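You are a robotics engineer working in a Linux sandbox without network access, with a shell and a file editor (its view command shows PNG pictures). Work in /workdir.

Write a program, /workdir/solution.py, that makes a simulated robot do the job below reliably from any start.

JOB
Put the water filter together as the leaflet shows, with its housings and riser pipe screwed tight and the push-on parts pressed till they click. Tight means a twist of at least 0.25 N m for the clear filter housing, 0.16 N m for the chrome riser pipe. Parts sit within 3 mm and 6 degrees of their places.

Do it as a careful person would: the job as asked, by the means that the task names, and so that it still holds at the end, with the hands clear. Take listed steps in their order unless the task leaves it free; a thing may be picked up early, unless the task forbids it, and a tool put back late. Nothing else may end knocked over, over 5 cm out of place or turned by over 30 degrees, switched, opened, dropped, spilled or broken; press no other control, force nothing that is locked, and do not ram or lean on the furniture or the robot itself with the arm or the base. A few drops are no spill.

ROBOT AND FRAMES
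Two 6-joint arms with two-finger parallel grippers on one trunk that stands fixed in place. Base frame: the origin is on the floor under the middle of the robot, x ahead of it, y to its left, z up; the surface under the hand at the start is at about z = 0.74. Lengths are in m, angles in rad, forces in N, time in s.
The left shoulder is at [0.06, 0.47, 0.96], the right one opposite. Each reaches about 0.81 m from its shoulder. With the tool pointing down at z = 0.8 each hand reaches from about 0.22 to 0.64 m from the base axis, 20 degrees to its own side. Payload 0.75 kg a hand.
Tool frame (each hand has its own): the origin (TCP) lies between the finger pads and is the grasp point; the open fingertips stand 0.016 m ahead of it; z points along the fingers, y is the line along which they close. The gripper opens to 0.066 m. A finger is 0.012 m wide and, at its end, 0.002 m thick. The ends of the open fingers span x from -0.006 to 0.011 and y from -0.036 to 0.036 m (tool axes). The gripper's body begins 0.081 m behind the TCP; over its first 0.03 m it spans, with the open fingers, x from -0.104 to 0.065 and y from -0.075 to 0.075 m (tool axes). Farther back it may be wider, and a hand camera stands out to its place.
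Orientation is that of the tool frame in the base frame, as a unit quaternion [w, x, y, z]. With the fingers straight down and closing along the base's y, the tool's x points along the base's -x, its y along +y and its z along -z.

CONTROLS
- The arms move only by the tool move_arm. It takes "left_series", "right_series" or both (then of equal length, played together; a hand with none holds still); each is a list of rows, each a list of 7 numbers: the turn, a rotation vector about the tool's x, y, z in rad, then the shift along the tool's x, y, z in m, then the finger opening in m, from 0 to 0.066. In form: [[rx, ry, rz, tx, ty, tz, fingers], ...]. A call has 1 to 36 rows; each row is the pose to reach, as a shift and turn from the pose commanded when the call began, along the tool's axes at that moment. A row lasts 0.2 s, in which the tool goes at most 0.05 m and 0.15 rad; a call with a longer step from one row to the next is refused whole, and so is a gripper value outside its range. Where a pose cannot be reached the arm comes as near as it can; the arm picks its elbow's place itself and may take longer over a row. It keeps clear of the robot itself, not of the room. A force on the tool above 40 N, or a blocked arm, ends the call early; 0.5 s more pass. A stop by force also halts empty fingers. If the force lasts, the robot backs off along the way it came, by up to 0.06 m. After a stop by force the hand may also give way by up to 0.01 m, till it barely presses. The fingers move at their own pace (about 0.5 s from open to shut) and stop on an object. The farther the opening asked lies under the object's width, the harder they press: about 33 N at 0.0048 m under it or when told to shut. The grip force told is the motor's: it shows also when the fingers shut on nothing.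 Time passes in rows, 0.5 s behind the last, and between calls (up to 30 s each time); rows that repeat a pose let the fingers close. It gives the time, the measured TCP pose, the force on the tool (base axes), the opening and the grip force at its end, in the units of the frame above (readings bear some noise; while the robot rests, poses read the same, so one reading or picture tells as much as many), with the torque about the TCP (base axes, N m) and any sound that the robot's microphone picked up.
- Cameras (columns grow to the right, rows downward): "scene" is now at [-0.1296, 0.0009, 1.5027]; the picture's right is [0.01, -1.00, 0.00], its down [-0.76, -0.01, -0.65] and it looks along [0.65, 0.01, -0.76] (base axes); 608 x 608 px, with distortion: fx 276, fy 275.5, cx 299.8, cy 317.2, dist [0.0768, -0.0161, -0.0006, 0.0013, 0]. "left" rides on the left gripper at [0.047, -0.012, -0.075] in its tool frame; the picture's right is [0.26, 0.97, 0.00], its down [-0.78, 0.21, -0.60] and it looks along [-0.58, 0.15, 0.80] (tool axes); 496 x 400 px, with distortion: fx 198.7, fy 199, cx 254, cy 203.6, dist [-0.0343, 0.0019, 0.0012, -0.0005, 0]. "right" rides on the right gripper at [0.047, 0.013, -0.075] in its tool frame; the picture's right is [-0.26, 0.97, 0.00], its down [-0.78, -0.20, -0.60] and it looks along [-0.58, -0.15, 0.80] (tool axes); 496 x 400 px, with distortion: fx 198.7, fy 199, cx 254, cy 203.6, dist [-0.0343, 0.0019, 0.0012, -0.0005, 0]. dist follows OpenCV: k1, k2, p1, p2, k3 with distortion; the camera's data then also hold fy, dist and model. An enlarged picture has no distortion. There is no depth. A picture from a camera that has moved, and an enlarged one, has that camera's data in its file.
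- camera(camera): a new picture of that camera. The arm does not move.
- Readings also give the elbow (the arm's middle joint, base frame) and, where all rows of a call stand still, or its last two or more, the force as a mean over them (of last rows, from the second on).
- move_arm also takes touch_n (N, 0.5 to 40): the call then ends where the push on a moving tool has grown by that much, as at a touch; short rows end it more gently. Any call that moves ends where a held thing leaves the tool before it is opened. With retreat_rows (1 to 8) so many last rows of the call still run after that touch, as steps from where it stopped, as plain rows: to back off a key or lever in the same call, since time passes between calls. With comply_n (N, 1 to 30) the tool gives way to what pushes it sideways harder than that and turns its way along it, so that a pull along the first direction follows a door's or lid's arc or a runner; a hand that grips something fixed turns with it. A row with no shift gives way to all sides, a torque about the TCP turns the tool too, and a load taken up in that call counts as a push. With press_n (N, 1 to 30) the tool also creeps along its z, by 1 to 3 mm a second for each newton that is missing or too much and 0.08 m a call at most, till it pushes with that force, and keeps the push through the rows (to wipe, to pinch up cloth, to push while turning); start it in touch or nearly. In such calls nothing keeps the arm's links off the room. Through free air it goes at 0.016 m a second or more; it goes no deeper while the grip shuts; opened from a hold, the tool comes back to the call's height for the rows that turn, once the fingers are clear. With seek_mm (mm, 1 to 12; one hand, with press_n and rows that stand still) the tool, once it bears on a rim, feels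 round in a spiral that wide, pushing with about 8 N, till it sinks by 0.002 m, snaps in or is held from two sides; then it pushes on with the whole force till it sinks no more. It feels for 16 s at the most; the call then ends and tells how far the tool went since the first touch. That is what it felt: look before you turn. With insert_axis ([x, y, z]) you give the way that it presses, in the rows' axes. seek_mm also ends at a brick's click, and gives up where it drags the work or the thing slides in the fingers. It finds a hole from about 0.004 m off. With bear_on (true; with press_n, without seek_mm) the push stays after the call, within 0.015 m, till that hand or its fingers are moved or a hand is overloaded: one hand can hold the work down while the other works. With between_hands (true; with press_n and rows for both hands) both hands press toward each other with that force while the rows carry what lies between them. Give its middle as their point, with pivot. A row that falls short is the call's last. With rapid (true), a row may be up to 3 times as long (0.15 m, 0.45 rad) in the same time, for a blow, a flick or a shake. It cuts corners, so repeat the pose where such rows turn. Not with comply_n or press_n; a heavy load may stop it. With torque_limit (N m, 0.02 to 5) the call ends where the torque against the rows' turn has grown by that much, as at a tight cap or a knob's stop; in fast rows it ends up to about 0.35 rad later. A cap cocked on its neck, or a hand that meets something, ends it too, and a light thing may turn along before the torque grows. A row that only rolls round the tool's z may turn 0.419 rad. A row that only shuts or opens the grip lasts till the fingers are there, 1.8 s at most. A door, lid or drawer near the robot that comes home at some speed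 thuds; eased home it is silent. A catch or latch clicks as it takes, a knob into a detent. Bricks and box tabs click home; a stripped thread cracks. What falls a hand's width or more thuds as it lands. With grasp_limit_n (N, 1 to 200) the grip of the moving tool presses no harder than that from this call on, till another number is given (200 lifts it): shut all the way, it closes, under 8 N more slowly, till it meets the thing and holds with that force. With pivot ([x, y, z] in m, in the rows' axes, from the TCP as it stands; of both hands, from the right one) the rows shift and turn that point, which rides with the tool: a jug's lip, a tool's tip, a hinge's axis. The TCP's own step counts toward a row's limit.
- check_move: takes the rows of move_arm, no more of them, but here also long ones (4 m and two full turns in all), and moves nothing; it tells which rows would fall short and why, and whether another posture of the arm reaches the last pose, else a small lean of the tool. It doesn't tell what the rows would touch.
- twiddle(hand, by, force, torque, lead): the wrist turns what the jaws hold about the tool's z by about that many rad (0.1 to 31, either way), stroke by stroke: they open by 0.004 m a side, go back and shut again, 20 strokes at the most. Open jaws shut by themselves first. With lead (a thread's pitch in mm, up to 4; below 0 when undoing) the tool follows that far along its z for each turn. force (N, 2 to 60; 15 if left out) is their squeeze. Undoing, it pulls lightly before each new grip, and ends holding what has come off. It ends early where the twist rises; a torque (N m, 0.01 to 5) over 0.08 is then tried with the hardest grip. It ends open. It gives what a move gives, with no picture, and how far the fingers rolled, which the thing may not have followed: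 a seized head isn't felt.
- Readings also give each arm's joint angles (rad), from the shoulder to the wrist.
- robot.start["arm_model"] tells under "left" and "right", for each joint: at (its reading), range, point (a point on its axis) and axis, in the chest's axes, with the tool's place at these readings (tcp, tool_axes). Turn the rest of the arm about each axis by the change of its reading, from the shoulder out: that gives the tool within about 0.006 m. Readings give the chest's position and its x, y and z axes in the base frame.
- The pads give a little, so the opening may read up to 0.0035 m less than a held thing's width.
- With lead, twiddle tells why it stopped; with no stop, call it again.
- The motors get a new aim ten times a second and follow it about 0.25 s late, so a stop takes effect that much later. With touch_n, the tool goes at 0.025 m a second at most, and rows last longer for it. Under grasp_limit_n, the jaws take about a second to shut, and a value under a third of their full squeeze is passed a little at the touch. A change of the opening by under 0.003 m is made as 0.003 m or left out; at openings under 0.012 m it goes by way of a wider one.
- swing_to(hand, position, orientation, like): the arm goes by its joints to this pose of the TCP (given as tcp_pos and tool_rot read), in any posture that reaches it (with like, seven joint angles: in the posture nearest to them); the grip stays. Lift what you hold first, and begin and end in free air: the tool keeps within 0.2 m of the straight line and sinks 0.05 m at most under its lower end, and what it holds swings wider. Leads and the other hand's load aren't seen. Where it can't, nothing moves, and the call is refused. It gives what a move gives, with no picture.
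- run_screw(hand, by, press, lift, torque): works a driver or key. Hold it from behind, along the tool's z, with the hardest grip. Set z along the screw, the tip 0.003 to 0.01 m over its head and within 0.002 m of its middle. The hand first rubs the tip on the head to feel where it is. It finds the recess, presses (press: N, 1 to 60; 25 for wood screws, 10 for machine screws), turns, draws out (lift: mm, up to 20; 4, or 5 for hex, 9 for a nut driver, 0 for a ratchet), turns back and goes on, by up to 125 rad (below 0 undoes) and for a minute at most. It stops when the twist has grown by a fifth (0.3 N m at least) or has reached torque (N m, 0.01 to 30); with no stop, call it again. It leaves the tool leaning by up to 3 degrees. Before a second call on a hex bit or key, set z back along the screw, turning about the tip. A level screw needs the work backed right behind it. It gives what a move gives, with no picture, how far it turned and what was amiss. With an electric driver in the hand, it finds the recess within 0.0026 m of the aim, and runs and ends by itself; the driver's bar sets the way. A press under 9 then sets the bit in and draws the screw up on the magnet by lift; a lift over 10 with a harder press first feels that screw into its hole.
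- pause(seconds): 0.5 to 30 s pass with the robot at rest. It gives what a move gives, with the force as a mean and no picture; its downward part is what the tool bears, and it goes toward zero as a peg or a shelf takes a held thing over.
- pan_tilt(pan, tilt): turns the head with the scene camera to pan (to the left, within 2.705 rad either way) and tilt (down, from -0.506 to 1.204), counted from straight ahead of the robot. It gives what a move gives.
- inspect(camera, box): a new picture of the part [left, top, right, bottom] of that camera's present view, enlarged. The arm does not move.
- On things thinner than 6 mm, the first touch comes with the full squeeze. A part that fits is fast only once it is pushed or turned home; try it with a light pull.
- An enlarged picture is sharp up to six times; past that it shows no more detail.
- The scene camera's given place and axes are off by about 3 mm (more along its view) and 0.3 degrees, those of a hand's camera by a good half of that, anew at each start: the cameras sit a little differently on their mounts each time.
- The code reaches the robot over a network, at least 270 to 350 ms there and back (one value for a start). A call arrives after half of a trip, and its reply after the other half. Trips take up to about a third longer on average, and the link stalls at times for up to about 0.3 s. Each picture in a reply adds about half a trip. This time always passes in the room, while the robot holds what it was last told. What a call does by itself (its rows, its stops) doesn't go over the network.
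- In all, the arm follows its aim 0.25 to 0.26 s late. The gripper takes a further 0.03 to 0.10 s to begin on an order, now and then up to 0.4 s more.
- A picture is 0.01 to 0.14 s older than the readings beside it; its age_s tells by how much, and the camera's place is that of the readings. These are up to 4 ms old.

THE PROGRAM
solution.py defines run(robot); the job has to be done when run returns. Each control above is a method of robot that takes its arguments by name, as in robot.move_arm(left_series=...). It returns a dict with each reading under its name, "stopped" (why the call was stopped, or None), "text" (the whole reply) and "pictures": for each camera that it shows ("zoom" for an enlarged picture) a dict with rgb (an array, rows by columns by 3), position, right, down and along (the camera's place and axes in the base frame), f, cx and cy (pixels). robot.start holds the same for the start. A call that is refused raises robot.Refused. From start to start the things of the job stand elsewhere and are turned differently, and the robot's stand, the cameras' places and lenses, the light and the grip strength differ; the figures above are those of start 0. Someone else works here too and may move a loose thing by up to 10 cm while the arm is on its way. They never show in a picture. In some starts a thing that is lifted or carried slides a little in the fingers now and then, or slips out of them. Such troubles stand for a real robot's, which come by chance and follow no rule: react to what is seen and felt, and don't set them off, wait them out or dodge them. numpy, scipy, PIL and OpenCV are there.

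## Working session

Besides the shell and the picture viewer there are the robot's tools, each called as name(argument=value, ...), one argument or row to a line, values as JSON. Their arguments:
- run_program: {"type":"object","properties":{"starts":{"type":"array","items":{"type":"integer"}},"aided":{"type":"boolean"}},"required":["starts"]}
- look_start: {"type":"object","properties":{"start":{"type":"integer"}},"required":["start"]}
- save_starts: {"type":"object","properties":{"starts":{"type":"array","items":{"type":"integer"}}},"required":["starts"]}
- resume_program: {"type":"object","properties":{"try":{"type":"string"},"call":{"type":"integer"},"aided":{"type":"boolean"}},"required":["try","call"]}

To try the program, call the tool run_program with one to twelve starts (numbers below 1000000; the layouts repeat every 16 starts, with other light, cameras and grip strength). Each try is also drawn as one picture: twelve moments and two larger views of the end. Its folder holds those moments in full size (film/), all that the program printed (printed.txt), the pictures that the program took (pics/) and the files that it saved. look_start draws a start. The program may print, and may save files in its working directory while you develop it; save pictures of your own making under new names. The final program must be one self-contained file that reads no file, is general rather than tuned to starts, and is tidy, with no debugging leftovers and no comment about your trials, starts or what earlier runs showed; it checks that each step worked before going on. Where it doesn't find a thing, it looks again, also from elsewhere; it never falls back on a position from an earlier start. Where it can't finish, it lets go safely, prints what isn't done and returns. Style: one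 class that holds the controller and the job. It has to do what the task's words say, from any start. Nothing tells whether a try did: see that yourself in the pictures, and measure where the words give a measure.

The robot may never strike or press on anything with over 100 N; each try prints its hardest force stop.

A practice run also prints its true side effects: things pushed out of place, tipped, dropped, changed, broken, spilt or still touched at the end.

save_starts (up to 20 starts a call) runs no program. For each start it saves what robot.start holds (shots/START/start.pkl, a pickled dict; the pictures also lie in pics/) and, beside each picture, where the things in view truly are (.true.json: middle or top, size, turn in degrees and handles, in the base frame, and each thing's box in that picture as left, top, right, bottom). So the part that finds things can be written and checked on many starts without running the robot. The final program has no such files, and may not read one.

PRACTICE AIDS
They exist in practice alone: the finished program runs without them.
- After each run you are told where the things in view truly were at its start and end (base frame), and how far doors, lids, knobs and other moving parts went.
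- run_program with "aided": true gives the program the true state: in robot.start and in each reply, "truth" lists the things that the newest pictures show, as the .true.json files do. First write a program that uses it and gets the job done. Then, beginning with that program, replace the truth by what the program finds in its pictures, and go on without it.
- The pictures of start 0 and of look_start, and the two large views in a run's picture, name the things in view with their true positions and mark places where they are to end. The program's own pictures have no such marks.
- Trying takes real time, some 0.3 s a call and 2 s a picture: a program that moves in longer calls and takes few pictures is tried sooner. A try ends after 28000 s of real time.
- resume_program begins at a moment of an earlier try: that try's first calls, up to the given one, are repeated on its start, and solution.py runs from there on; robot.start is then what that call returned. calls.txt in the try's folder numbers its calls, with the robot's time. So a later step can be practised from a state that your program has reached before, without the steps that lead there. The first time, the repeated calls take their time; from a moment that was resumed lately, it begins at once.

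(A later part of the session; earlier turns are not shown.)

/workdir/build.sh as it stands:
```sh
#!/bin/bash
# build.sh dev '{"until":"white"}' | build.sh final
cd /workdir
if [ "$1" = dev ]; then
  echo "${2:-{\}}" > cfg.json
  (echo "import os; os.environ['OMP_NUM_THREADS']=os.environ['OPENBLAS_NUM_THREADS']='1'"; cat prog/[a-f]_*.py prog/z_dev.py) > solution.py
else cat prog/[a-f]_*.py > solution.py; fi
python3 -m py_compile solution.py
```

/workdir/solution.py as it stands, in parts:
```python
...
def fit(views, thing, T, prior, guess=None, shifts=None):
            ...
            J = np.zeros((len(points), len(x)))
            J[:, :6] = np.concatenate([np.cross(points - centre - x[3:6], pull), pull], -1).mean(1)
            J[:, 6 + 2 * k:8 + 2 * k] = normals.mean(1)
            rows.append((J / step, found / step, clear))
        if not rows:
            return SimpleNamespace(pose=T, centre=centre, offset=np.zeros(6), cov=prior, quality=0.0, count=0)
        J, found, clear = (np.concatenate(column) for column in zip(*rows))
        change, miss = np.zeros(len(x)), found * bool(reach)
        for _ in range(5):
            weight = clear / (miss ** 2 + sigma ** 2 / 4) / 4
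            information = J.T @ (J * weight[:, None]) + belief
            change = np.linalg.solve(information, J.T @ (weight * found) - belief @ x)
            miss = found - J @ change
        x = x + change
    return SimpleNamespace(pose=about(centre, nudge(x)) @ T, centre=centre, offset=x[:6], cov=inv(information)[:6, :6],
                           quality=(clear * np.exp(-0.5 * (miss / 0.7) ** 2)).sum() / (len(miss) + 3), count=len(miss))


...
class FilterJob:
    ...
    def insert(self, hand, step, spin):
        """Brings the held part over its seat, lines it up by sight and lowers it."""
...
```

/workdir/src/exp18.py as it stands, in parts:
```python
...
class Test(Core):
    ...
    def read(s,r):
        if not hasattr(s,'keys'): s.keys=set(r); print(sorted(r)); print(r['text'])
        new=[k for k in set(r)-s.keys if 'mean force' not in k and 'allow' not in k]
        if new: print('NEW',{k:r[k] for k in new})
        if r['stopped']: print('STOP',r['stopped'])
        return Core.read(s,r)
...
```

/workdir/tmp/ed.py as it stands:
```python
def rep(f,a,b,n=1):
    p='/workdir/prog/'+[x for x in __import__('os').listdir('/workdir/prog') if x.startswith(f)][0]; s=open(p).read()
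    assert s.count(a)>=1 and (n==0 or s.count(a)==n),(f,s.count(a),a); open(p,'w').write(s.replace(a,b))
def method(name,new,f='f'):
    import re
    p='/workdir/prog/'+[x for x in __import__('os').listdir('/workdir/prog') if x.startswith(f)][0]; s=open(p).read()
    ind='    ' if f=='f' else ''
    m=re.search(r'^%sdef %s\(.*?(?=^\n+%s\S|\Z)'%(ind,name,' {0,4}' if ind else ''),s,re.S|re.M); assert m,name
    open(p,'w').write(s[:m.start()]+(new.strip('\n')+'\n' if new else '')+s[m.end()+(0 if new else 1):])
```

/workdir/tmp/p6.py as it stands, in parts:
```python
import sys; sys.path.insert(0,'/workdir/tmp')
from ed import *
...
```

resume_program(
  try="047_start36",
  call=68,
  aided=false,
)

```text
start 36: the program ran to its end; ended at 570 s after 271 calls; force stops 0; side effects: none; picture: runs/049_start36/film.png
truly, at the start (base frame, m): white filter base middle [0.535, -0.057, 0.764], turned -168.0 degrees; red seal ring middle [0.398, 0.327, 0.757], turned 90.0 degrees; white sediment cartridge middle [0.566, -0.345, 0.788], turned -151.0 degrees; red seal ring middle [0.398, 0.249, 0.757], turned 90.0 degrees; black carbon cartridge middle [0.608, -0.468, 0.788], turned -157.0 degrees; red seal ring middle [0.399, 0.171, 0.757], turned 90.0 degrees; green mineral cartridge middle [0.681, -0.245, 0.78], turned 32.0 degrees; clear filter housing middle [0.528, 0.328, 0.793], turned 90.0 degrees; clear filter housing middle [0.528, 0.25, 0.793], turned 90.0 degrees; clear filter housing middle [0.529, 0.172, 0.793], turned 90.0 degrees; chrome riser pipe middle [0.517, -0.285, 0.761], turned 74.0 degrees; chrome swivel spout middle [0.489, -0.456, 0.757], turned 164.0 degrees; blue tap knob middle [0.372, -0.392, 0.756], turned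 168.0 degrees; orange hose connector middle [0.446, -0.384, 0.757], turned -71.0 degrees; green housing board middle [0.468, 0.249, 0.747], turned -90.0 degrees; beige cartridge board middle [0.49, -0.372, 0.751], turned -92.0 degrees
truly, at the end (base frame, m): white filter base middle [0.535, -0.057, 0.764], turned -168.0 degrees; red seal ring middle [0.398, 0.327, 0.757], turned 90.0 degrees; white sediment cartridge middle [0.566, -0.345, 0.788], turned -151.0 degrees; red seal ring middle [0.398, 0.249, 0.757], turned 90.0 degrees; black carbon cartridge middle [0.608, -0.468, 0.788], turned -157.0 degrees; red seal ring middle [0.399, 0.171, 0.757], turned 90.0 degrees; green mineral cartridge middle [0.681, -0.245, 0.78], turned 32.0 degrees; clear filter housing middle [0.528, 0.328, 0.793], turned 90.0 degrees; clear filter housing middle [0.528, 0.25, 0.793], turned 90.0 degrees; clear filter housing middle [0.529, 0.172, 0.793], turned 90.0 degrees; chrome riser pipe middle [0.517, -0.285, 0.761], turned 74.0 degrees; chrome swivel spout middle [0.489, -0.456, 0.757], turned 164.0 degrees; blue tap knob middle [0.372, -0.392, 0.756], turned 168.0 degrees; orange hose connector middle [0.446, -0.384, 0.757], turned -71.0 degrees; green housing board middle [0.468, 0.249, 0.747], turned -90.0 degrees; beige cartridge board middle [0.49, -0.372, 0.751], turned -92.0 degrees
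```

```bash
cd /workdir && cut -c1-200 runs/049_start36/log.txt | tr -s ' '
```

```text
 82 151.5 q [ 11 6 15 -11 11 20] n1 0.7>0.3 z-0.7 | n1 0.3>0.6 z0.9 | n1 0.3>0.9 z0.7
 96 174.7 q [ 7 5 15 9 8 -16] n2 0.7>1.8 z0.2 | n2 0.5>0.5 z-0.4 | n1 0.4>0.6 z0.8
 115 201.8 q [ 8 9 7 7 14 -16] n1 0.5>0.8 z-0.5 | n5 0.5>0.5 z0.8 | n2 0.4>0.6 z-0.4
 138 241.3 q [11 9 7 -6 14 16] n1 0.3>0.2 z0.3 | n6 1.4>1.9 z-1.8 | n6 0.2>0.6 z0.5
 154 265.7 q [ 6 9 7 3 9 -7] n3 0.8>0.7 z-0.2 | n1 0.4>0.4 z-0.3 | n1 0.3>0.9 z1.5
 174 298.1 q [ 8 8 10 7 7 19] n5 2.9>0.3 z4.2 | n5 0.6>1.0 z0.2 | n1 0.3>0.7 z-2.4
 194 335.9 q [ 10 5 15 -3 4 -26] n1 0.0>0.0 z-0.1 | n6 2.6>1.1 z0.8 | n3 0.3>0.4 z-0.9
 214 366.3 q [ 9 4 20 -18 5 -8] n1 0.7>0.8 z-0.7 | n6 0.9>2.3 z2.3 | n3 0.2>0.3 z0.8
 217 375.4 resync right [ 2. -1.3 2.4 -5.2 0.6 8. ]
 237 403.9 q [ 6 6 14 -4 2 4] n3 0.3>0.5 z-1.0 | n4 0.6>0.4 z0.4 | n6 0.2>1.2 z-1.5
 259 439.2 q [ 7 8 8 5 14 14] n3 0.2>0.6 z-1.6 | n6 1.4>1.0 z1.4 | n4 0.4>0.7 z3.5
 279 474.4 q [ 9 6 13 -7 10 -15] n1 0.6>0.8 z-0.8 | n3 0.5>0.7 z-0.9 | n6 1.2>1.0 z-0.3
 305 517.9 q [ 7 9 8 5 14 14] n5 2.6>1.9 z-0.2 | n5 0.4>0.1 z-0.5 | n6 2.4>0.2 z-2.9
 322 544.9 q [12 5 15 -9 11 19] n1 0.7>0.6 z-0.6 | n1 0.5>0.4 z-0.0 | n6 3.0>1.2 z1.5
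 326 552.8 resync right [ 1.6 4. -8. 0.2 3.7 3. ]
 339 569.7 q [ 7 8 9 5 15 12] n5 0.8>0.8 z-0.4 | n1 0.4>1.5 z0.1 | n1 0.5>1.0 z-0.2
 339 569.7 0 [0. 0.2 0.3 0.3 0.5 0.6 0.6 0.7 0.8 0.8 0.8 0.8 1.8 1.9] 0.72
 339 569.7 0.5 [0.1 0.4 0.4 0.4 0.5 0.5 0.6 0.7 1. 1. 1.1 1.5 1.9 2.3] 0.89
 339 569.7 0.8 [0.2 0.3 0.4 0.6 0.6 0.6 0.7 0.7 0.9 0.9 1. 1. 1.2 1.2] 0.75
 339 569.7 END cpu 3 mem 132 undone ['ring', 'ring', 'ring', 'white', 'black', 'green', 'housing', 'housing', 'housing', 'connector', 'riser', 'spout', 'knob']
```

```bash
cd /workdir && python - <<'EOF'
import sys; sys.path.insert(0,'/workdir/tmp')
from ed import *
rep('f', """        for _ in range(5):
            for z in heights + heights[-1:] * 2:""", """        for _ in range(7):
            for z in heights + heights[-1:] * 2:""")
EOF
./build.sh final; wc -l solution.py; awk 'length>130' solution.py | wc -l; awk 'length>120' solution.py | wc -l; python - <<'EOF'
import ast,re,collections
s=open('/workdir/solution.py').read(); t=ast.parse(s)
names=[n.name for n in ast.walk(t) if isinstance(n,(ast.FunctionDef,ast.ClassDef))]+[x.id for n in t.body if isinstance(n,ast.Assign) for tt in n.targets for x in ast.walk(tt) if isinstance(x,ast.Name)]+[a.asname or a.name for n in t.body if isinstance(n,(ast.Import,ast.ImportFrom)) for a in n.names]
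print([n for n in names if len(re.findall(r'\b%s\b'%n,s))<2])
for f in ast.walk(t):
    if isinstance(f,ast.FunctionDef):
        st={x.id for x in ast.walk(f) if isinstance(x,ast.Name) and isinstance(x.ctx,ast.Store)}|{a.arg for a in f.args.args}; ld={x.id for x in ast.walk(f) if isinstance(x,ast.Name) and isinstance(x.ctx,ast.Load)}
        if st-ld-{'_','self'}: print(f.name,st-ld-{'_','self'})
EOF
sed -n 1,60p prog/a_geometry.py; cat prog/b_shapes.py
```

```text
1855 solution.py
5
40
['__init__']
"""Assembles the water filter: rings, cartridges, housings, connector, riser, spout and knob.

Poses are 4 x 4 matrices in the robot's base frame. A part's own frame has its origin at the foot
of its axis and z up as it sits when fitted. The filter base has x from its socket to its stud.
"""
from contextlib import suppress
from functools import lru_cache, partial
from itertools import product
from types import SimpleNamespace

import cv2
import numpy as np
from scipy.ndimage import gaussian_filter1d
from scipy.optimize import linprog
from scipy.spatial.transform import Rotation

PI = np.pi
UP = np.array([0, 0, 1.0])
TABLE = 0.74

# ---------------------------------------------------------------- poses


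def spin(axis, angle):
    """Turn about the x (0), y (1) or z (2) axis, for any array of angles."""
    i, j = (axis + 1) % 3, (axis + 2) % 3
    T = np.zeros(np.shape(angle) + (4, 4)) + np.eye(4)
    T[..., i, i] = T[..., j, j] = np.cos(angle)
    T[..., j, i], T[..., i, j] = np.sin(angle), -np.sin(angle)
    return T


rx, ry, rz = (partial(spin, axis) for axis in range(3))


def at(x=0.0, y=0.0, z=0.0):
    T = np.zeros(np.broadcast(x, y, z).shape + (4, 4)) + np.eye(4)
    T[..., 0, 3], T[..., 1, 3], T[..., 2, 3] = x, y, z
    return T


def pose(R, p):
    T = at(*p)
    T[:3, :3] = Rotation.from_matrix(R).as_matrix()
    return T


def nudge(x):
    """The pose for a rotation vector and a shift."""
    T = at(*x[3:6])
    T[:3, :3] = Rotation.from_rotvec(x[:3]).as_matrix()
    return T


def size_of(T):
    """The rotation vector and the shift of a pose."""
    return np.concatenate([Rotation.from_matrix(T[..., :3, :3]).as_rotvec(), T[..., :3, 3]], -1)


inv = np.linalg.inv


# ---------------------------------------------------------------- shapes

QUARTERS = (np.arange(4) + 0.5) / 4
RAY = np.r_[np.arange(1, 8), np.geomspace(8, 130, 22)][:, None, None] / 1000


def circle(angle):
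    return np.stack([np.cos(angle), np.sin(angle), 0 * angle], -1)


def lathe(profile, colour=None, creases=(), place=np.eye(4)):
    """A turned piece. profile: radius and height in mm, from its foot round the outside to its top."""
    corners = np.array(profile, float) / 1000
    sides = np.diff(corners, axis=0)
    foot = corners[:, 1].min() - 0.001
    section = np.zeros((int((corners[:, 1].max() - foot) * 4000) + 5, int(corners[:, 0].max() * 4000) + 5), np.uint8)
    cv2.fillPoly(section, [np.round((corners - [0, foot]) * 4000).astype(np.int32)], 1)
    skin = [r * circle(np.linspace(0, 2 * PI, int(r * 3500) + 2)) + z * UP
            for a, b in zip(corners, corners[1:]) for r, z in np.linspace(a, b, int(norm(b - a) / 0.0018) + 2)]
    return SimpleNamespace(corners=corners, lengths=norm(sides), normals=unit(sides[:, ::-1] * [1, -1]), foot=foot,
                           section=cv2.erode(section, np.ones((3, 3))) > 0, creases=creases, colour=colour,
                           place=place, skin=np.concatenate(skin), outline=lathe_outline)


def slab(half_x, half_y, height, radius=0, colour=None, place=np.eye(4)):
    """The top of a box whose edges are rounded by radius (mm)."""
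    size = np.array([half_x, half_y, height, radius]) / 1000
    skin = grid(*[np.linspace(-half, half, int(half / 0.001) + 2) for half in size[:2]], [size[2]])
    return SimpleNamespace(size=size, section=None, colour=colour, place=place, skin=skin, outline=slab_outline)


def moved(piece, T):
    return SimpleNamespace(**{**vars(piece), "place": T @ piece.place})


def shape(*pieces, extras=()):
    """Pieces are seen and solid; extras are only solid."""
    skins = [apply(piece.place, piece.skin) for piece in (*pieces, *extras)]
    skin = np.concatenate(skins).astype(np.float32)
    painted = np.concatenate([points for piece, points in zip(pieces, skins) if piece.colour])
    _, spread = np.unique(np.round(skin / 0.005).astype(int) @ [1, 1000, 1000000], return_index=True)
    centre = (skin.min(0) + skin.max(0)).astype(float) / 2
    return SimpleNamespace(pieces=pieces, skin=skin, hull=skin[spread], foot=skins[0], colour=pieces[0].colour,
                           painted=np.random.default_rng(0).permutation(painted)[:240], centre=centre,
                           radius=norm(skin - centre).max())


def lathe_outline(piece, eye):
    """Short runs of four points along the edges: points, tangents, outward directions, is it a contour."""
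    corners, normals, runs = piece.corners, piece.normals, []
    for k in range(1, len(corners) - 1):
        count = max(8, round(corners[k, 0] * 2 * PI / 0.006))
        out = circle((np.arange(count)[:, None] + QUARTERS) * 2 * PI / count)
        points = corners[k, 0] * out + corners[k, 1] * UP
        view = eye - points.mean(1)
        before, after = (r * (out.mean(1) * view).sum(1) + z * view[:, 2] for r, z in normals[k - 1:k + 1])
        convex = normals[k - 1, 0] * normals[k, 1] > normals[k - 1, 1] * normals[k, 0]
        contour = (before * after < 0) & convex
        seen = contour | ((before > 0) & (after > 0) & (k in piece.creases))
        r, z = normals[k - 1] + normals[k]
        tangent = out[..., [1, 0, 2]] * [-1, 1, 0]
        runs.append((points[seen], tangent[seen], (r * out + z * UP)[seen], contour[seen]))
    for k, (r, z) in enumerate(normals):
        count = round(piece.lengths[k] / 0.005)
        graze = (corners[k, 0] - z * (eye[2] - corners[k, 1]) / max(r, 0.3)) / max(norm(eye[:2]), 1e-6)
        if count and r > 0.3 and abs(graze) < 0.98:
            steps = ((np.arange(count)[:, None] + QUARTERS) / count)[..., None]
            along = corners[k] + steps * (corners[k + 1] - corners[k])
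            for out in circle(bearing(eye) + np.arccos(graze) * np.array([-1, 1])):
                points = along[..., :1] * out + along[..., 1:] * UP
                runs.append((points, 0 * points + r * UP - z * out, 0 * points + r * out + z * UP, np.ones(count, bool)))
    return runs


def slab_outline(piece, eye):
    half_x, half_y, height, radius = piece.size
    runs = []
    for k, out in enumerate(circle(np.arange(4) * PI / 2)):
        half, reach = (half_x, half_y) if k % 2 else (half_y, half_x)
        along, count = np.cross(UP, out), int(half / 0.0032)
        middle = out * (reach - radius) + (height - radius) * UP
        view = eye - middle - along * ((eye - middle) @ along)
        across = unit(np.cross(along, view))
        graze = radius / norm(view) * unit(view) + across * np.sign(across @ out)
        if graze[2] > 0 or radius == 0:
            steps = ((np.arange(count)[:, None] + QUARTERS) / count * 2 - 1)[..., None]
            points = middle + radius * graze + along * steps * (half - 0.005)
            runs.append((points, 0 * points + along, 0 * points + graze, np.ones(count, bool)))
    return runs


def within(thing, points):
    """Which points, given in the shape's frame, lie in its turned pieces."""
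    hit = np.zeros(points.shape[:-1], bool)
    for piece in thing.pieces:
        if piece.section is not None:
            local = apply(inv(piece.place), points)
            rows, columns = piece.section.shape
            hit |= piece.section[np.clip(np.rint((local[..., 2] - piece.foot) * 4000).astype(int), 0, rows - 1),
                                 np.minimum(np.rint(norm(local[..., :2]) * 4000).astype(int), columns - 1)]
    return hit


def facing(thing, points, eye):
    return ~within(thing, points + RAY * unit(eye - points)).any(0)


def outline(thing, eye):
    runs = []
    for piece in thing.pieces:
        R = piece.place[:3, :3].T
        runs += [(points @ R + piece.place[:3, 3], tangents @ R, outward @ R, contour)
                 for points, tangents, outward, contour in piece.outline(piece, apply(inv(piece.place), eye))]
    runs = [np.concatenate(column) for column in zip(*runs)]
    seen = facing(thing, runs[0][:, 1:3].mean(1), eye)
    return [column[seen] for column in runs]


BOSS = [(0, 31), (21.3, 31), (21.3, 42), (19, 43.8), (17.16, 43.8), (17.16, 32), (4.96, 32), (4.96, 46), (3, 48), (0, 48)]
BOSS_X, SOCKET_X, STUD_X = (-0.078, 0.0, 0.078), -0.136, 0.138
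BASE = shape(slab(158, 45.22, 32.1, 7.7, "white"),
             *[lathe(BOSS, None, (4, 7), at(x)) for x in BOSS_X],
             lathe([(0, 31), (9.9, 31), (9.9, 44), (6.5, 44), (4.42, 42.2), (4.42, 33), (0, 33)], None, (4,), at(SOCKET_X)),
             lathe([(0, 31), (5.1, 31), (5.1, 40), (3.5, 41.7), (0, 41.7)], None, (), at(STUD_X)))
BOARD_RIM = [slab(150, 1.5, 11, place=at(y=y)) for y in (-0.1185, 0.1185)] + \
            [slab(1.5, 120, 11, place=at(x)) for x in (-0.1485, 0.1485)]
GREEN_BOARD = shape(slab(150, 120, 8, 0, "mint"), *[slab(2, 110, 15, place=at(x)) for x in (-0.085, -0.055)], extras=BOARD_RIM)
BEIGE_BOARD = shape(slab(150, 120, 8, 0, "beige"),
                    lathe([(0, 8), (5, 8), (5, 17), (4, 18), (0, 18)], None, (3,), at(-0.01, -0.06)),
                    lathe([(0, 8), (9, 8), (9, 22), (4.5, 22), (4.5, 9), (0, 9)], None, (2, 3), at(-0.1, 0.07)), extras=BOARD_RIM)
LEAFLET = shape(slab(153, 210, 2, 0, "white", ry(-PI / 3) @ at(0.153)), extras=[slab(97, 210, 3, place=at(0.097))])


def cartridge(colour):
    return shape(lathe([(5.2, 0), (15, 0), (15, 6), (14.3, 6.5), (14.3, 73.5), (15, 74), (15, 80), (7, 80), (5.2, 78),
                        (5.2, 0)], colour, (6, 7)))


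# In the order in which they are looked for: the plainest colours first.
SHAPES = {
    "ring": shape(lathe([(22.5, 0.1), (22.6, 0), (26.5, 0), (26.5, 4), (22.5, 4), (22.5, 0.1), (22.6, 0)], "red")),
    "housing": shape(lathe([(21.6, 0), (26.7, 0), (26.7, 20), (25.4, 20), (21.6, 20), (21.6, 0), (26.7, 0)], "blue", (2,)),
                     lathe([(0, 20), (25.4, 20), (25.4, 77.4), (24, 83), (20.4, 87.5), (16, 90.2), (11, 91), (0, 91)])),
    "knob": shape(lathe([(0, 10), (3.7, 10), (3.7, 0), (12.7, 0), (12.7, 12.7), (10.5, 16), (0, 16)], "blue", (2,))),
    "connector": shape(lathe([(0, 12), (9, 12), (9, 27), (8, 28), (4, 28), (4, 32), (4.9, 32), (4.1, 37.2), (4.8, 37.3),
                              (3.5, 43), (0, 43)], "orange", (1,)),
                       lathe([(0, 0), (2.3, 0), (4, 1.8), (4, 12), (0, 12)], "orange")),
    "green": cartridge("green"), "black": cartridge("black"), "white": cartridge("white"),
    "riser": shape(lathe([(0, 0), (13.8, 0), (13.8, 15), (11, 18), (0, 18)], "chrome"),
                   lathe([(0, 18), (7.5, 18), (7.5, 76), (5, 76), (5, 86.3), (3.3, 88), (0, 88)], "chrome")),
    "spout": shape(lathe([(0, 0), (12, 0), (12, 27.5), (3.5, 27.5), (3.5, 35.5), (2.3, 36.7), (0, 36.7)], "chrome"),
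                   lathe([(0, 11), (4.5, 11), (4.5, 48), (0, 48)], "chrome", (), at(z=0.0195) @ rx(PI / 2 - 0.06)),
                   lathe([(0, 4.7), (4.5, 4.7), (4.5, 14.3), (0, 14.3)], "chrome", (), at(y=-0.0552))),
}
```

```bash
cd /workdir && sed -n 120,200p prog/c_vision.py; cat prog/d_survey.py
```

```text
def search(view, thing, poses, reach, coarse, paints=None):
    """Slides the shape, in each pose, over the picture by up to reach pixels: (score, pose, shift), best first."""
    templates = []
    for T in poses:
        _, pixels, normals, contour = seen_edges(view, thing, T)
        if len(pixels) < 6:
            continue
        pixels, normals = pixels.mean(1), normals.mean(1)
        parts = [(pixels, np.rint(bearing(normals) / PI * 8).astype(int) % 8, 1.0)]
        if paints:
            inner = apply(T, thing.painted[facing(thing, thing.painted, apply(inv(T), view.pose[:3, 3]))])
            outer = (pixels + 2.5 * coarse * normals)[contour]
            parts += [(project(view, inner), 8, 1.0), (outer, 8, -0.6)]
        templates.append((T, [part for part in parts if len(part[0])]))
    if not templates:
        return []
    span = int(reach / coarse) + 1
    every = np.concatenate([pixels for _, parts in templates for pixels, _, _ in parts])
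    corner = np.floor(every.min(0) / coarse - span - 2) * coarse
    size = (np.ceil((every.max(0) - corner) / coarse) + span + 3).astype(int)
    to_window = np.array([[1, 0, -corner[0]], [0, 1, -corner[1]]]) / coarse

    def window(image):
        image = cv2.GaussianBlur(image, (0, 0), 0.5 * coarse)
        return cv2.warpAffine(image, to_window, tuple(size), borderMode=cv2.BORDER_REPLICATE).astype(np.float32)

    tones = window(view.rgb) @ MIX.T
    dx, dy = cv2.Sobel(tones, -1, 1, 0) / 8, cv2.Sobel(tones, -1, 0, 1) / 8
    slopes = [norm(dx * float(np.cos(a)) + dy * float(np.sin(a))) for a in np.arange(8) * PI / 8]
    layers = [slope / (slope + 8) - 0.5 * cross / (cross + 8) for slope, cross in zip(slopes, slopes[4:] + slopes[:4])]
    if paints:
        layers.append(window(paints[thing.colour]) / 255)
    results = []
    for T, parts in templates:
        score = np.zeros((2 * span + 1, 2 * span + 1), np.float32)
        for pixels, which, weight in parts:
            cells = np.rint((pixels - corner) / coarse).astype(int) - span
            total = np.zeros_like(score)
            for (u, v), k in zip(cells.tolist(), np.broadcast_to(which, len(cells)).tolist()):
                total += layers[k][v:v + len(score), u:u + len(score)]
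            score += total * (weight / len(cells))
        _, best, _, cell = cv2.minMaxLoc(score)
        results.append((best, T, (np.array(cell) - span) * coarse))
    return sorted(results, key=lambda result: -result[0])


def track(views, thing, T, prior):
    """The best fit of a shape that lies somewhere within the covariance prior of the pose T."""
    centre = apply(T, thing.centre)
    count = int(min(30, (np.trace(prior[:3, :3]) * thing.radius ** 2) / 0.002 ** 2))
    turns = np.random.default_rng(0).multivariate_normal(np.zeros(6), prior, count)
    poses = [T] + [about(centre, nudge(turn)) @ T for turn in turns]
    reach = 0.004 + 2 * np.sqrt(np.linalg.eigvalsh(prior[3:, 3:]).max())
    starts = [(T, None)]
    for k, view in enumerate(views):
        scale = scale_at(view, centre)
        matches = search(view, thing, poses, reach * scale, max(2, scale * 0.0008))
        starts += [(guess, {k: shift}) for _, guess, shift in matches[:1 + 2 // len(views)]]
    return max((fit(views, thing, T, prior, *start) for start in starts), key=lambda result: result.quality)


def plan_view(views):
    """Joins pictures of one camera into one that looks straight down on the table."""
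    eye, step, size = views[0].pose[:3, 3], 0.0008, (1700, 1000)
    plan = as_view({"rgb": None, "position": eye, "right": [0, -1, 0], "down": [-1, 0, 0], "along": [0, 0, -1],
                    "f": (eye[2] - TABLE) / step, "cx": (0.68 - eye[1]) / step, "cy": (0.98 - eye[0]) / step})
    coarse = grid(0.98 - (np.arange(size[1] // 10) * 10 + 4.5) * step, 0.68 - (np.arange(size[0] // 10) * 10 + 4.5) * step, [TABLE])
    plan.rgb, total = np.zeros((*size[::-1], 3), np.uint8), np.zeros(size[::-1], np.float32)
    for view in views:
        pixels = cv2.resize(project(view, coarse).reshape(size[1] // 10, -1, 2).astype(np.float32), size)
        border = np.minimum(pixels, np.float32(view.rgb.shape[1::-1]) - pixels).min(2)
        weight = np.clip(border - 3, 0, 1 if view is views[-1] else 40) ** 2
        part, shared = cv2.remap(view.rgb, pixels, None, cv2.INTER_CUBIC), (total * weight)[::8, ::8] > 0
        gain = np.median((plan.rgb[::8, ::8][shared] + 1.0) / (part[::8, ::8][shared] + 1.0)) if shared.any() else 1
        plan.rgb = cv2.blendLinear(plan.rgb, cv2.convertScaleAbs(part, alpha=gain), total, weight)
        total += weight
    plan.rgb[total == 0] = UNSEEN
    return plan


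# ---------------------------------------------------------------- the table as a map of heights

CELL = 0.002
MAP_CORNER, MAP_SIZE = np.array([-0.1, -0.9]), (600, 900)
DECK = np.array([0.174, 0, 0.85])


def cells(points):
    index = ((points[..., :2] - MAP_CORNER) / CELL).astype(int)
    return np.clip(index[..., 0], 0, MAP_SIZE[0] - 1), np.clip(index[..., 1], 0, MAP_SIZE[1] - 1)


def relief(things):
    heights = np.full(MAP_SIZE, TABLE, np.float32)
    heights[:cells(DECK)[0]] = DECK[2]
    for shoulder in SHOULDER.values():
        cv2.circle(heights, np.array(cells(shoulder))[::-1].tolist(), 58, 0.94, -1)
    for thing in things:
        points = apply(thing.pose, thing.shape.skin)
        np.maximum.at(heights, cells(points), points[:, 2].astype(np.float32))
    return cv2.morphologyEx(heights, cv2.MORPH_CLOSE, np.ones((2, 2)), anchor=(0, 0))


def widened(heights, radius):
    size = 2 * round(abs(radius) / CELL) + 1
    return (cv2.dilate if radius > 0 else cv2.erode)(heights, cv2.getStructuringElement(cv2.MORPH_ELLIPSE, (size, size)))


def laid(thing, turn):
    """The shape so turned, with its centre over the origin and its lowest point at height 0."""
    x, y, _ = apply(turn, thing.centre)
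    return at(-x, -y, -apply(turn, thing.skin)[:, 2].min()) @ turn


def set_down(thing, T, heights):
    """The pose T, raised or lowered until the shape's first piece rests on the map."""
    foot = apply(T, thing.foot)
    foot = foot[foot[:, 2] < foot[:, 2].min() + 0.0004]
    return at(z=np.percentile(heights[cells(foot)], 92) - foot[:, 2].min()) @ T


def toppled(thing, T, heights):
    """The pose T, tipped a little and lowered until the shape's weight can sink no farther on the map."""
    centre, points = apply(T, thing.skin.mean(0)), apply(T, thing.skin)
    points = points[points[:, 2] < heights[cells(points)] + 0.015]
    lifts = np.c_[np.cross(points - centre, UP)[:, :2], np.ones(len(points))]
    sunk = linprog([0, 0, 1], -lifts, points[:, 2] - heights[cells(points)], bounds=[(-0.35, 0.35)] * 2 + [(None, None)])
    return about(centre, nudge(np.r_[sunk.x[:2], 0, 0, 0, sunk.x[2]])) @ T if sunk.success else T


# The ways in which each part can rest: its turn, over what range its heading matters, and how likely it is.
UPRIGHT = (np.eye(4), 0, 1)
RESTS = {
    "ring": [UPRIGHT], "housing": [UPRIGHT, (ry(1.595), 2 * PI, 1)], "connector": [(ry(PI / 2), 2 * PI, 1)],
    **{colour: [UPRIGHT, (ry(PI / 2), PI, 1)] for colour in ("white", "black", "green")},
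    "riser": [UPRIGHT, (ry(1.675), 2 * PI, 1)], "knob": [UPRIGHT, (ry(PI), 0, 1), (ry(PI / 2), 2 * PI, 0.9)],
    "spout": [(np.eye(4), 2 * PI, 0.8), (rx(0.15) @ ry(PI / 2), 2 * PI, 1), (rx(0.15) @ ry(-PI / 2), 2 * PI, 1)],
}


# ---------------------------------------------------------------- finding things

# Where each paint lies in (green - red, blue - green) / brightness, its spread there, and its range of brightness.
PAINTS = {
    "red": (-0.8, -0.03, 0.16, 0.15, 9), "orange": (-0.57, -0.3, 0.14, 0.2, 9), "blue": (0.24, 0.6, 0.2, 0.12, 9),
    "green": (0.62, -0.45, 0.18, 0.12, 9), "mint": (0.24, -0.17, 0.14, 0.25, 9), "black": (0, 0, 9, -1, 0.22),
    "white": (-0.01, -0.02, 0.07, 0.68, 9), "chrome": (-0.02, -0.02, 0.07, 0.2, 9), "wood": (-0.12, -0.18, 0.07, 0.4, 9),
}


def white_in(rgb):
    """The colour that white has in a picture of the table."""
    pixels = rgb[::4, ::4].reshape(-1, 3) + 1.0
    pixels = pixels[(pixels.max(1) < 245) & (pixels.min(1) >= np.median(pixels.min(1)))]
    pale = pixels[:, 2] ** 2 / pixels[:, 0]
    return np.median(pixels[pale >= np.percentile(pale, 88)], 0)


def paints_in(rgb, white):
    """For each paint, a picture of how much each pixel looks like it."""
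    smooth = cv2.GaussianBlur(rgb, (0, 0), 1)
    red, green, blue = cv2.split(smooth / np.float32(white))
    bright = np.maximum(np.maximum(red, green), blue) + 0.02
    a, b = (green - red) / bright, (blue - green) / bright
    paints = {}
    for name, (a0, b0, spread, low, high) in PAINTS.items():
        like = np.exp(-0.5 * (((a - a0) ** 2 + (b - b0) ** 2) / spread ** 2) ** 2)
        paints[name] = np.uint8(255 * like * np.clip(np.minimum(bright - low, high - bright) / 0.08 + 0.5, 0, 1))
    yellow = cv2.blur(a - 0.75 * b, (7, 7))
    paints["beige"] = np.uint8(paints["wood"] * np.clip((yellow - np.median(yellow[::4, ::4])) / 0.04, 0, 1))
    busy = cv2.blur(abs(bright - cv2.blur(bright, (9, 9))), (9, 9))
    paints["chrome"] = np.uint8(paints["chrome"] * np.clip(busy / 0.03 - 0.3, 0, 1))
    glare = cv2.morphologyEx(np.uint8(smooth[..., 0] > 248), cv2.MORPH_OPEN, np.ones((55, 55))) > 0
    paints["wood"][glare], paints["white"][glare] = 255, 0
    return paints


def strike_out(view, paints, thing, T):
    """Takes a thing that has been found out of the paints that it could show."""
    mask = np.zeros(view.rgb.shape[:2], np.uint8)
    points = thing.hull if thing.radius < 0.1 else np.r_[thing.hull, thing.hull * [1, 1, 0]]
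    cv2.fillConvexPoly(mask, cv2.convexHull(np.int32(project(view, apply(T, points)))), 1)
    mask = cv2.dilate(mask, np.ones((9, 9))) > 0
    for name, paint in paints.items():
        if thing is LEAFLET or name in ("white", "chrome", thing.colour):
            paint[mask] = 0


def patches(view, paints, thing, count):
    """The middles of the largest patches of a shape's paint."""
    radius = thing.radius * scale_at(view, on_level(view, np.array(view.rgb.shape[1::-1]) / 2, TABLE))
    mass = cv2.resize(paints[thing.colour], None, fx=0.25, fy=0.25, interpolation=cv2.INTER_AREA)
    mass = cv2.GaussianBlur(mass / np.float32(255), (0, 0), radius / 8)
    seeds, first = [], mass.max()
    while len(seeds) < count and mass.max() > max(0.3 * first, 0.04):
        cell = cv2.minMaxLoc(mass)[3]
        seeds.append(np.array(cell) * 4 + 1.5)
        cv2.circle(mass, cell, int(radius / 4) + 1, 0, -1)
    return seeds


def resting_prior(shift, height, lean, turn=0.15):
    return np.diag([lean, lean, turn, shift, shift, height]) ** 2


def slid(view, thing, T, shift):
    """The pose T, moved at its height so that the shape shifts by so many pixels."""
    centre = apply(T, thing.centre)
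    return at(*(on_level(view, project(view, centre) + shift, centre[2]) - centre)) @ T


def unexplained(view, paint, thing, T):
    """The share of the patches of paint under a shape that it doesn't cover."""
    scale, pixels = scale_at(view, apply(T, thing.centre)), project(view, apply(T, thing.skin))
    size, corner = int(4 * thing.radius * scale), pixels.mean(0) - 2 * thing.radius * scale
    paint = cv2.warpAffine(paint, np.c_[np.eye(2), -corner], (size, size))
    covered, brush = np.zeros_like(paint), np.ones((int(0.002 * scale) * 2 + 1,) * 2)
    covered[tuple(np.clip(pixels - corner, 0, size - 1).astype(int).T[::-1])] = 1
    covered = cv2.dilate(covered, brush) > 0
    _, labels = cv2.connectedComponents(cv2.dilate(np.uint8(paint > 100), brush))
    touched = np.isin(labels, labels[covered]) & (paint > 100)
    return (touched & ~covered).sum() / (touched.sum() + 1)


def match_near(view, thing, T, reach, paints=None):
    """How well a shape matches a picture within reach (m) of the pose T, and by how many pixels it is off."""
    scale = scale_at(view, apply(T, thing.centre))
    matches = search(view, thing, [T], reach * scale, max(2, scale * 0.001), paints)
    return matches[0][::2] if matches else (0.0, np.zeros(2))


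def best_fit(views, paints, thing, poses, prior):
    """Of these first guesses, the one that comes to match the pictures best: (score, pose)."""
    best = (0.0, None)
    for T in poses:
        shifts = {k: match_near(view, thing, T, 0.012)[1] if k else np.zeros(2) for k, view in enumerate(views)}
        result = max((fit(views, thing, T, prior, None, start) for start in [None, shifts][:len(views)]),
                     key=lambda result: result.quality)
        score, shift = match_near(views[0], thing, result.pose, 0.001, paints)
        if thing.radius < 0.1:
            score -= unexplained(views[0], paints[thing.colour], thing, slid(views[0], thing, result.pose, shift))
        for view in views[1:]:
            score += 2 * (match_near(view, thing, result.pose, 0.001)[0] - 0.4) / len(views[1:])
        best = max(best, (score + 2 * result.quality, result.pose), key=lambda match: match[0])
    return best


def locate_large(view, paints, thing, span):
    """The best place in a plan view for a shape that stands on the table, turned by up to span: (score, pose)."""
    found, guesses = [], []
    for y in (-0.4, 0, 0.4):
        found += search(view, thing, at(0.55, y, TABLE) @ rz(np.arange(-span, span, 0.08)), 300, 6, paints)[:3]
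    for _, T, shift in sorted(found, key=lambda match: -match[0])[:4]:
        T = slid(view, thing, T, shift)
        for _, U, shift in search(view, thing, T @ rz(np.arange(-3, 4) * 0.02), 30, 2, paints)[:1]:
            guesses.append(slid(view, thing, U, shift))
    return best_fit([view], paints, thing, guesses, resting_prior(0.008, 0.001, 0.003))


def locate(views, paints, kind, seed, heights):
    """The best resting place for a part whose paint shows near the seed in the first picture: (score, pose)."""
    view, thing, best = views[0], SHAPES[kind], (0.0, None)
    scale = scale_at(view, on_level(view, seed, TABLE + 0.02))
    coarse = max(2, scale * 0.001)
    for turn, span, likely in RESTS[kind]:
        poses, lying = [], at(z=TABLE + 0.008) @ laid(thing, turn)
        for heading in np.arange(0, span + 1e-6, min(0.011 / thing.radius, 0.26)):
            middle = apply(rz(heading) @ lying, thing.painted.mean(0))
            poses.append(at(*(on_level(view, seed, middle[2]) - middle)) @ rz(heading) @ lying)
        guesses, matches = [], search(view, thing, poses, 1.3 * thing.radius * scale, coarse, paints)
        opposite = [match for match in matches if match[1][:3, 2] @ matches[0][1][:3, 2] < -0.8]
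        for _, T, shift in matches[:3] + opposite[:2]:
            T = slid(view, thing, T, shift)
            level = set_down(thing, T, heights)
            uneven = np.ptp(heights[cells(apply(level, thing.hull))]) > 0.002
            for U in [level, toppled(thing, level, heights)] if uneven else [level]:
                guesses.append(slid(view, thing, U, project(view, apply(T, thing.centre)) - project(view, apply(U, thing.centre))))
        score, T = best_fit(views, paints, thing, guesses, resting_prior(0.005, 0.004, 0.08))
        best = max(best, ((score + 0.35 * (thing.colour == "chrome")) * likely, T), key=lambda match: match[0])
    return best


SIGHT_LINE = np.r_[np.arange(1.5, 30, 1.5), np.geomspace(30, 500, 45)][:, None, None] / 1000


def blocker(eye, heights, arms, loads):
    """A test for points that the eye can't see behind the map, the arms (links, opening) and their loads."""
    def hides(points):
        probes = points + np.minimum(SIGHT_LINE, norm(eye - points)[:, None] - 0.035) * unit(eye - points)
        hit = probes[..., 2] < heights[cells(probes)] - 0.001
        hit[:2] = False
        for (upper, fore, _, tool), opening in arms:
            hit |= in_gripper(apply(inv(tool), probes), opening, 0.001)
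            hit |= (abs(apply(inv(fore), probes) - [0.15, 0, 0]) < [0.2, 0.04, 0.04]).all(-1)
            hit |= (abs(apply(inv(upper), probes) - [0, 0, 0.15]) < [0.06, 0.06, 0.2]).all(-1)
        for load in loads:
            hit |= within(load.shape, apply(inv(load.pose), probes))
        return hit.any(0)
    return hides
```

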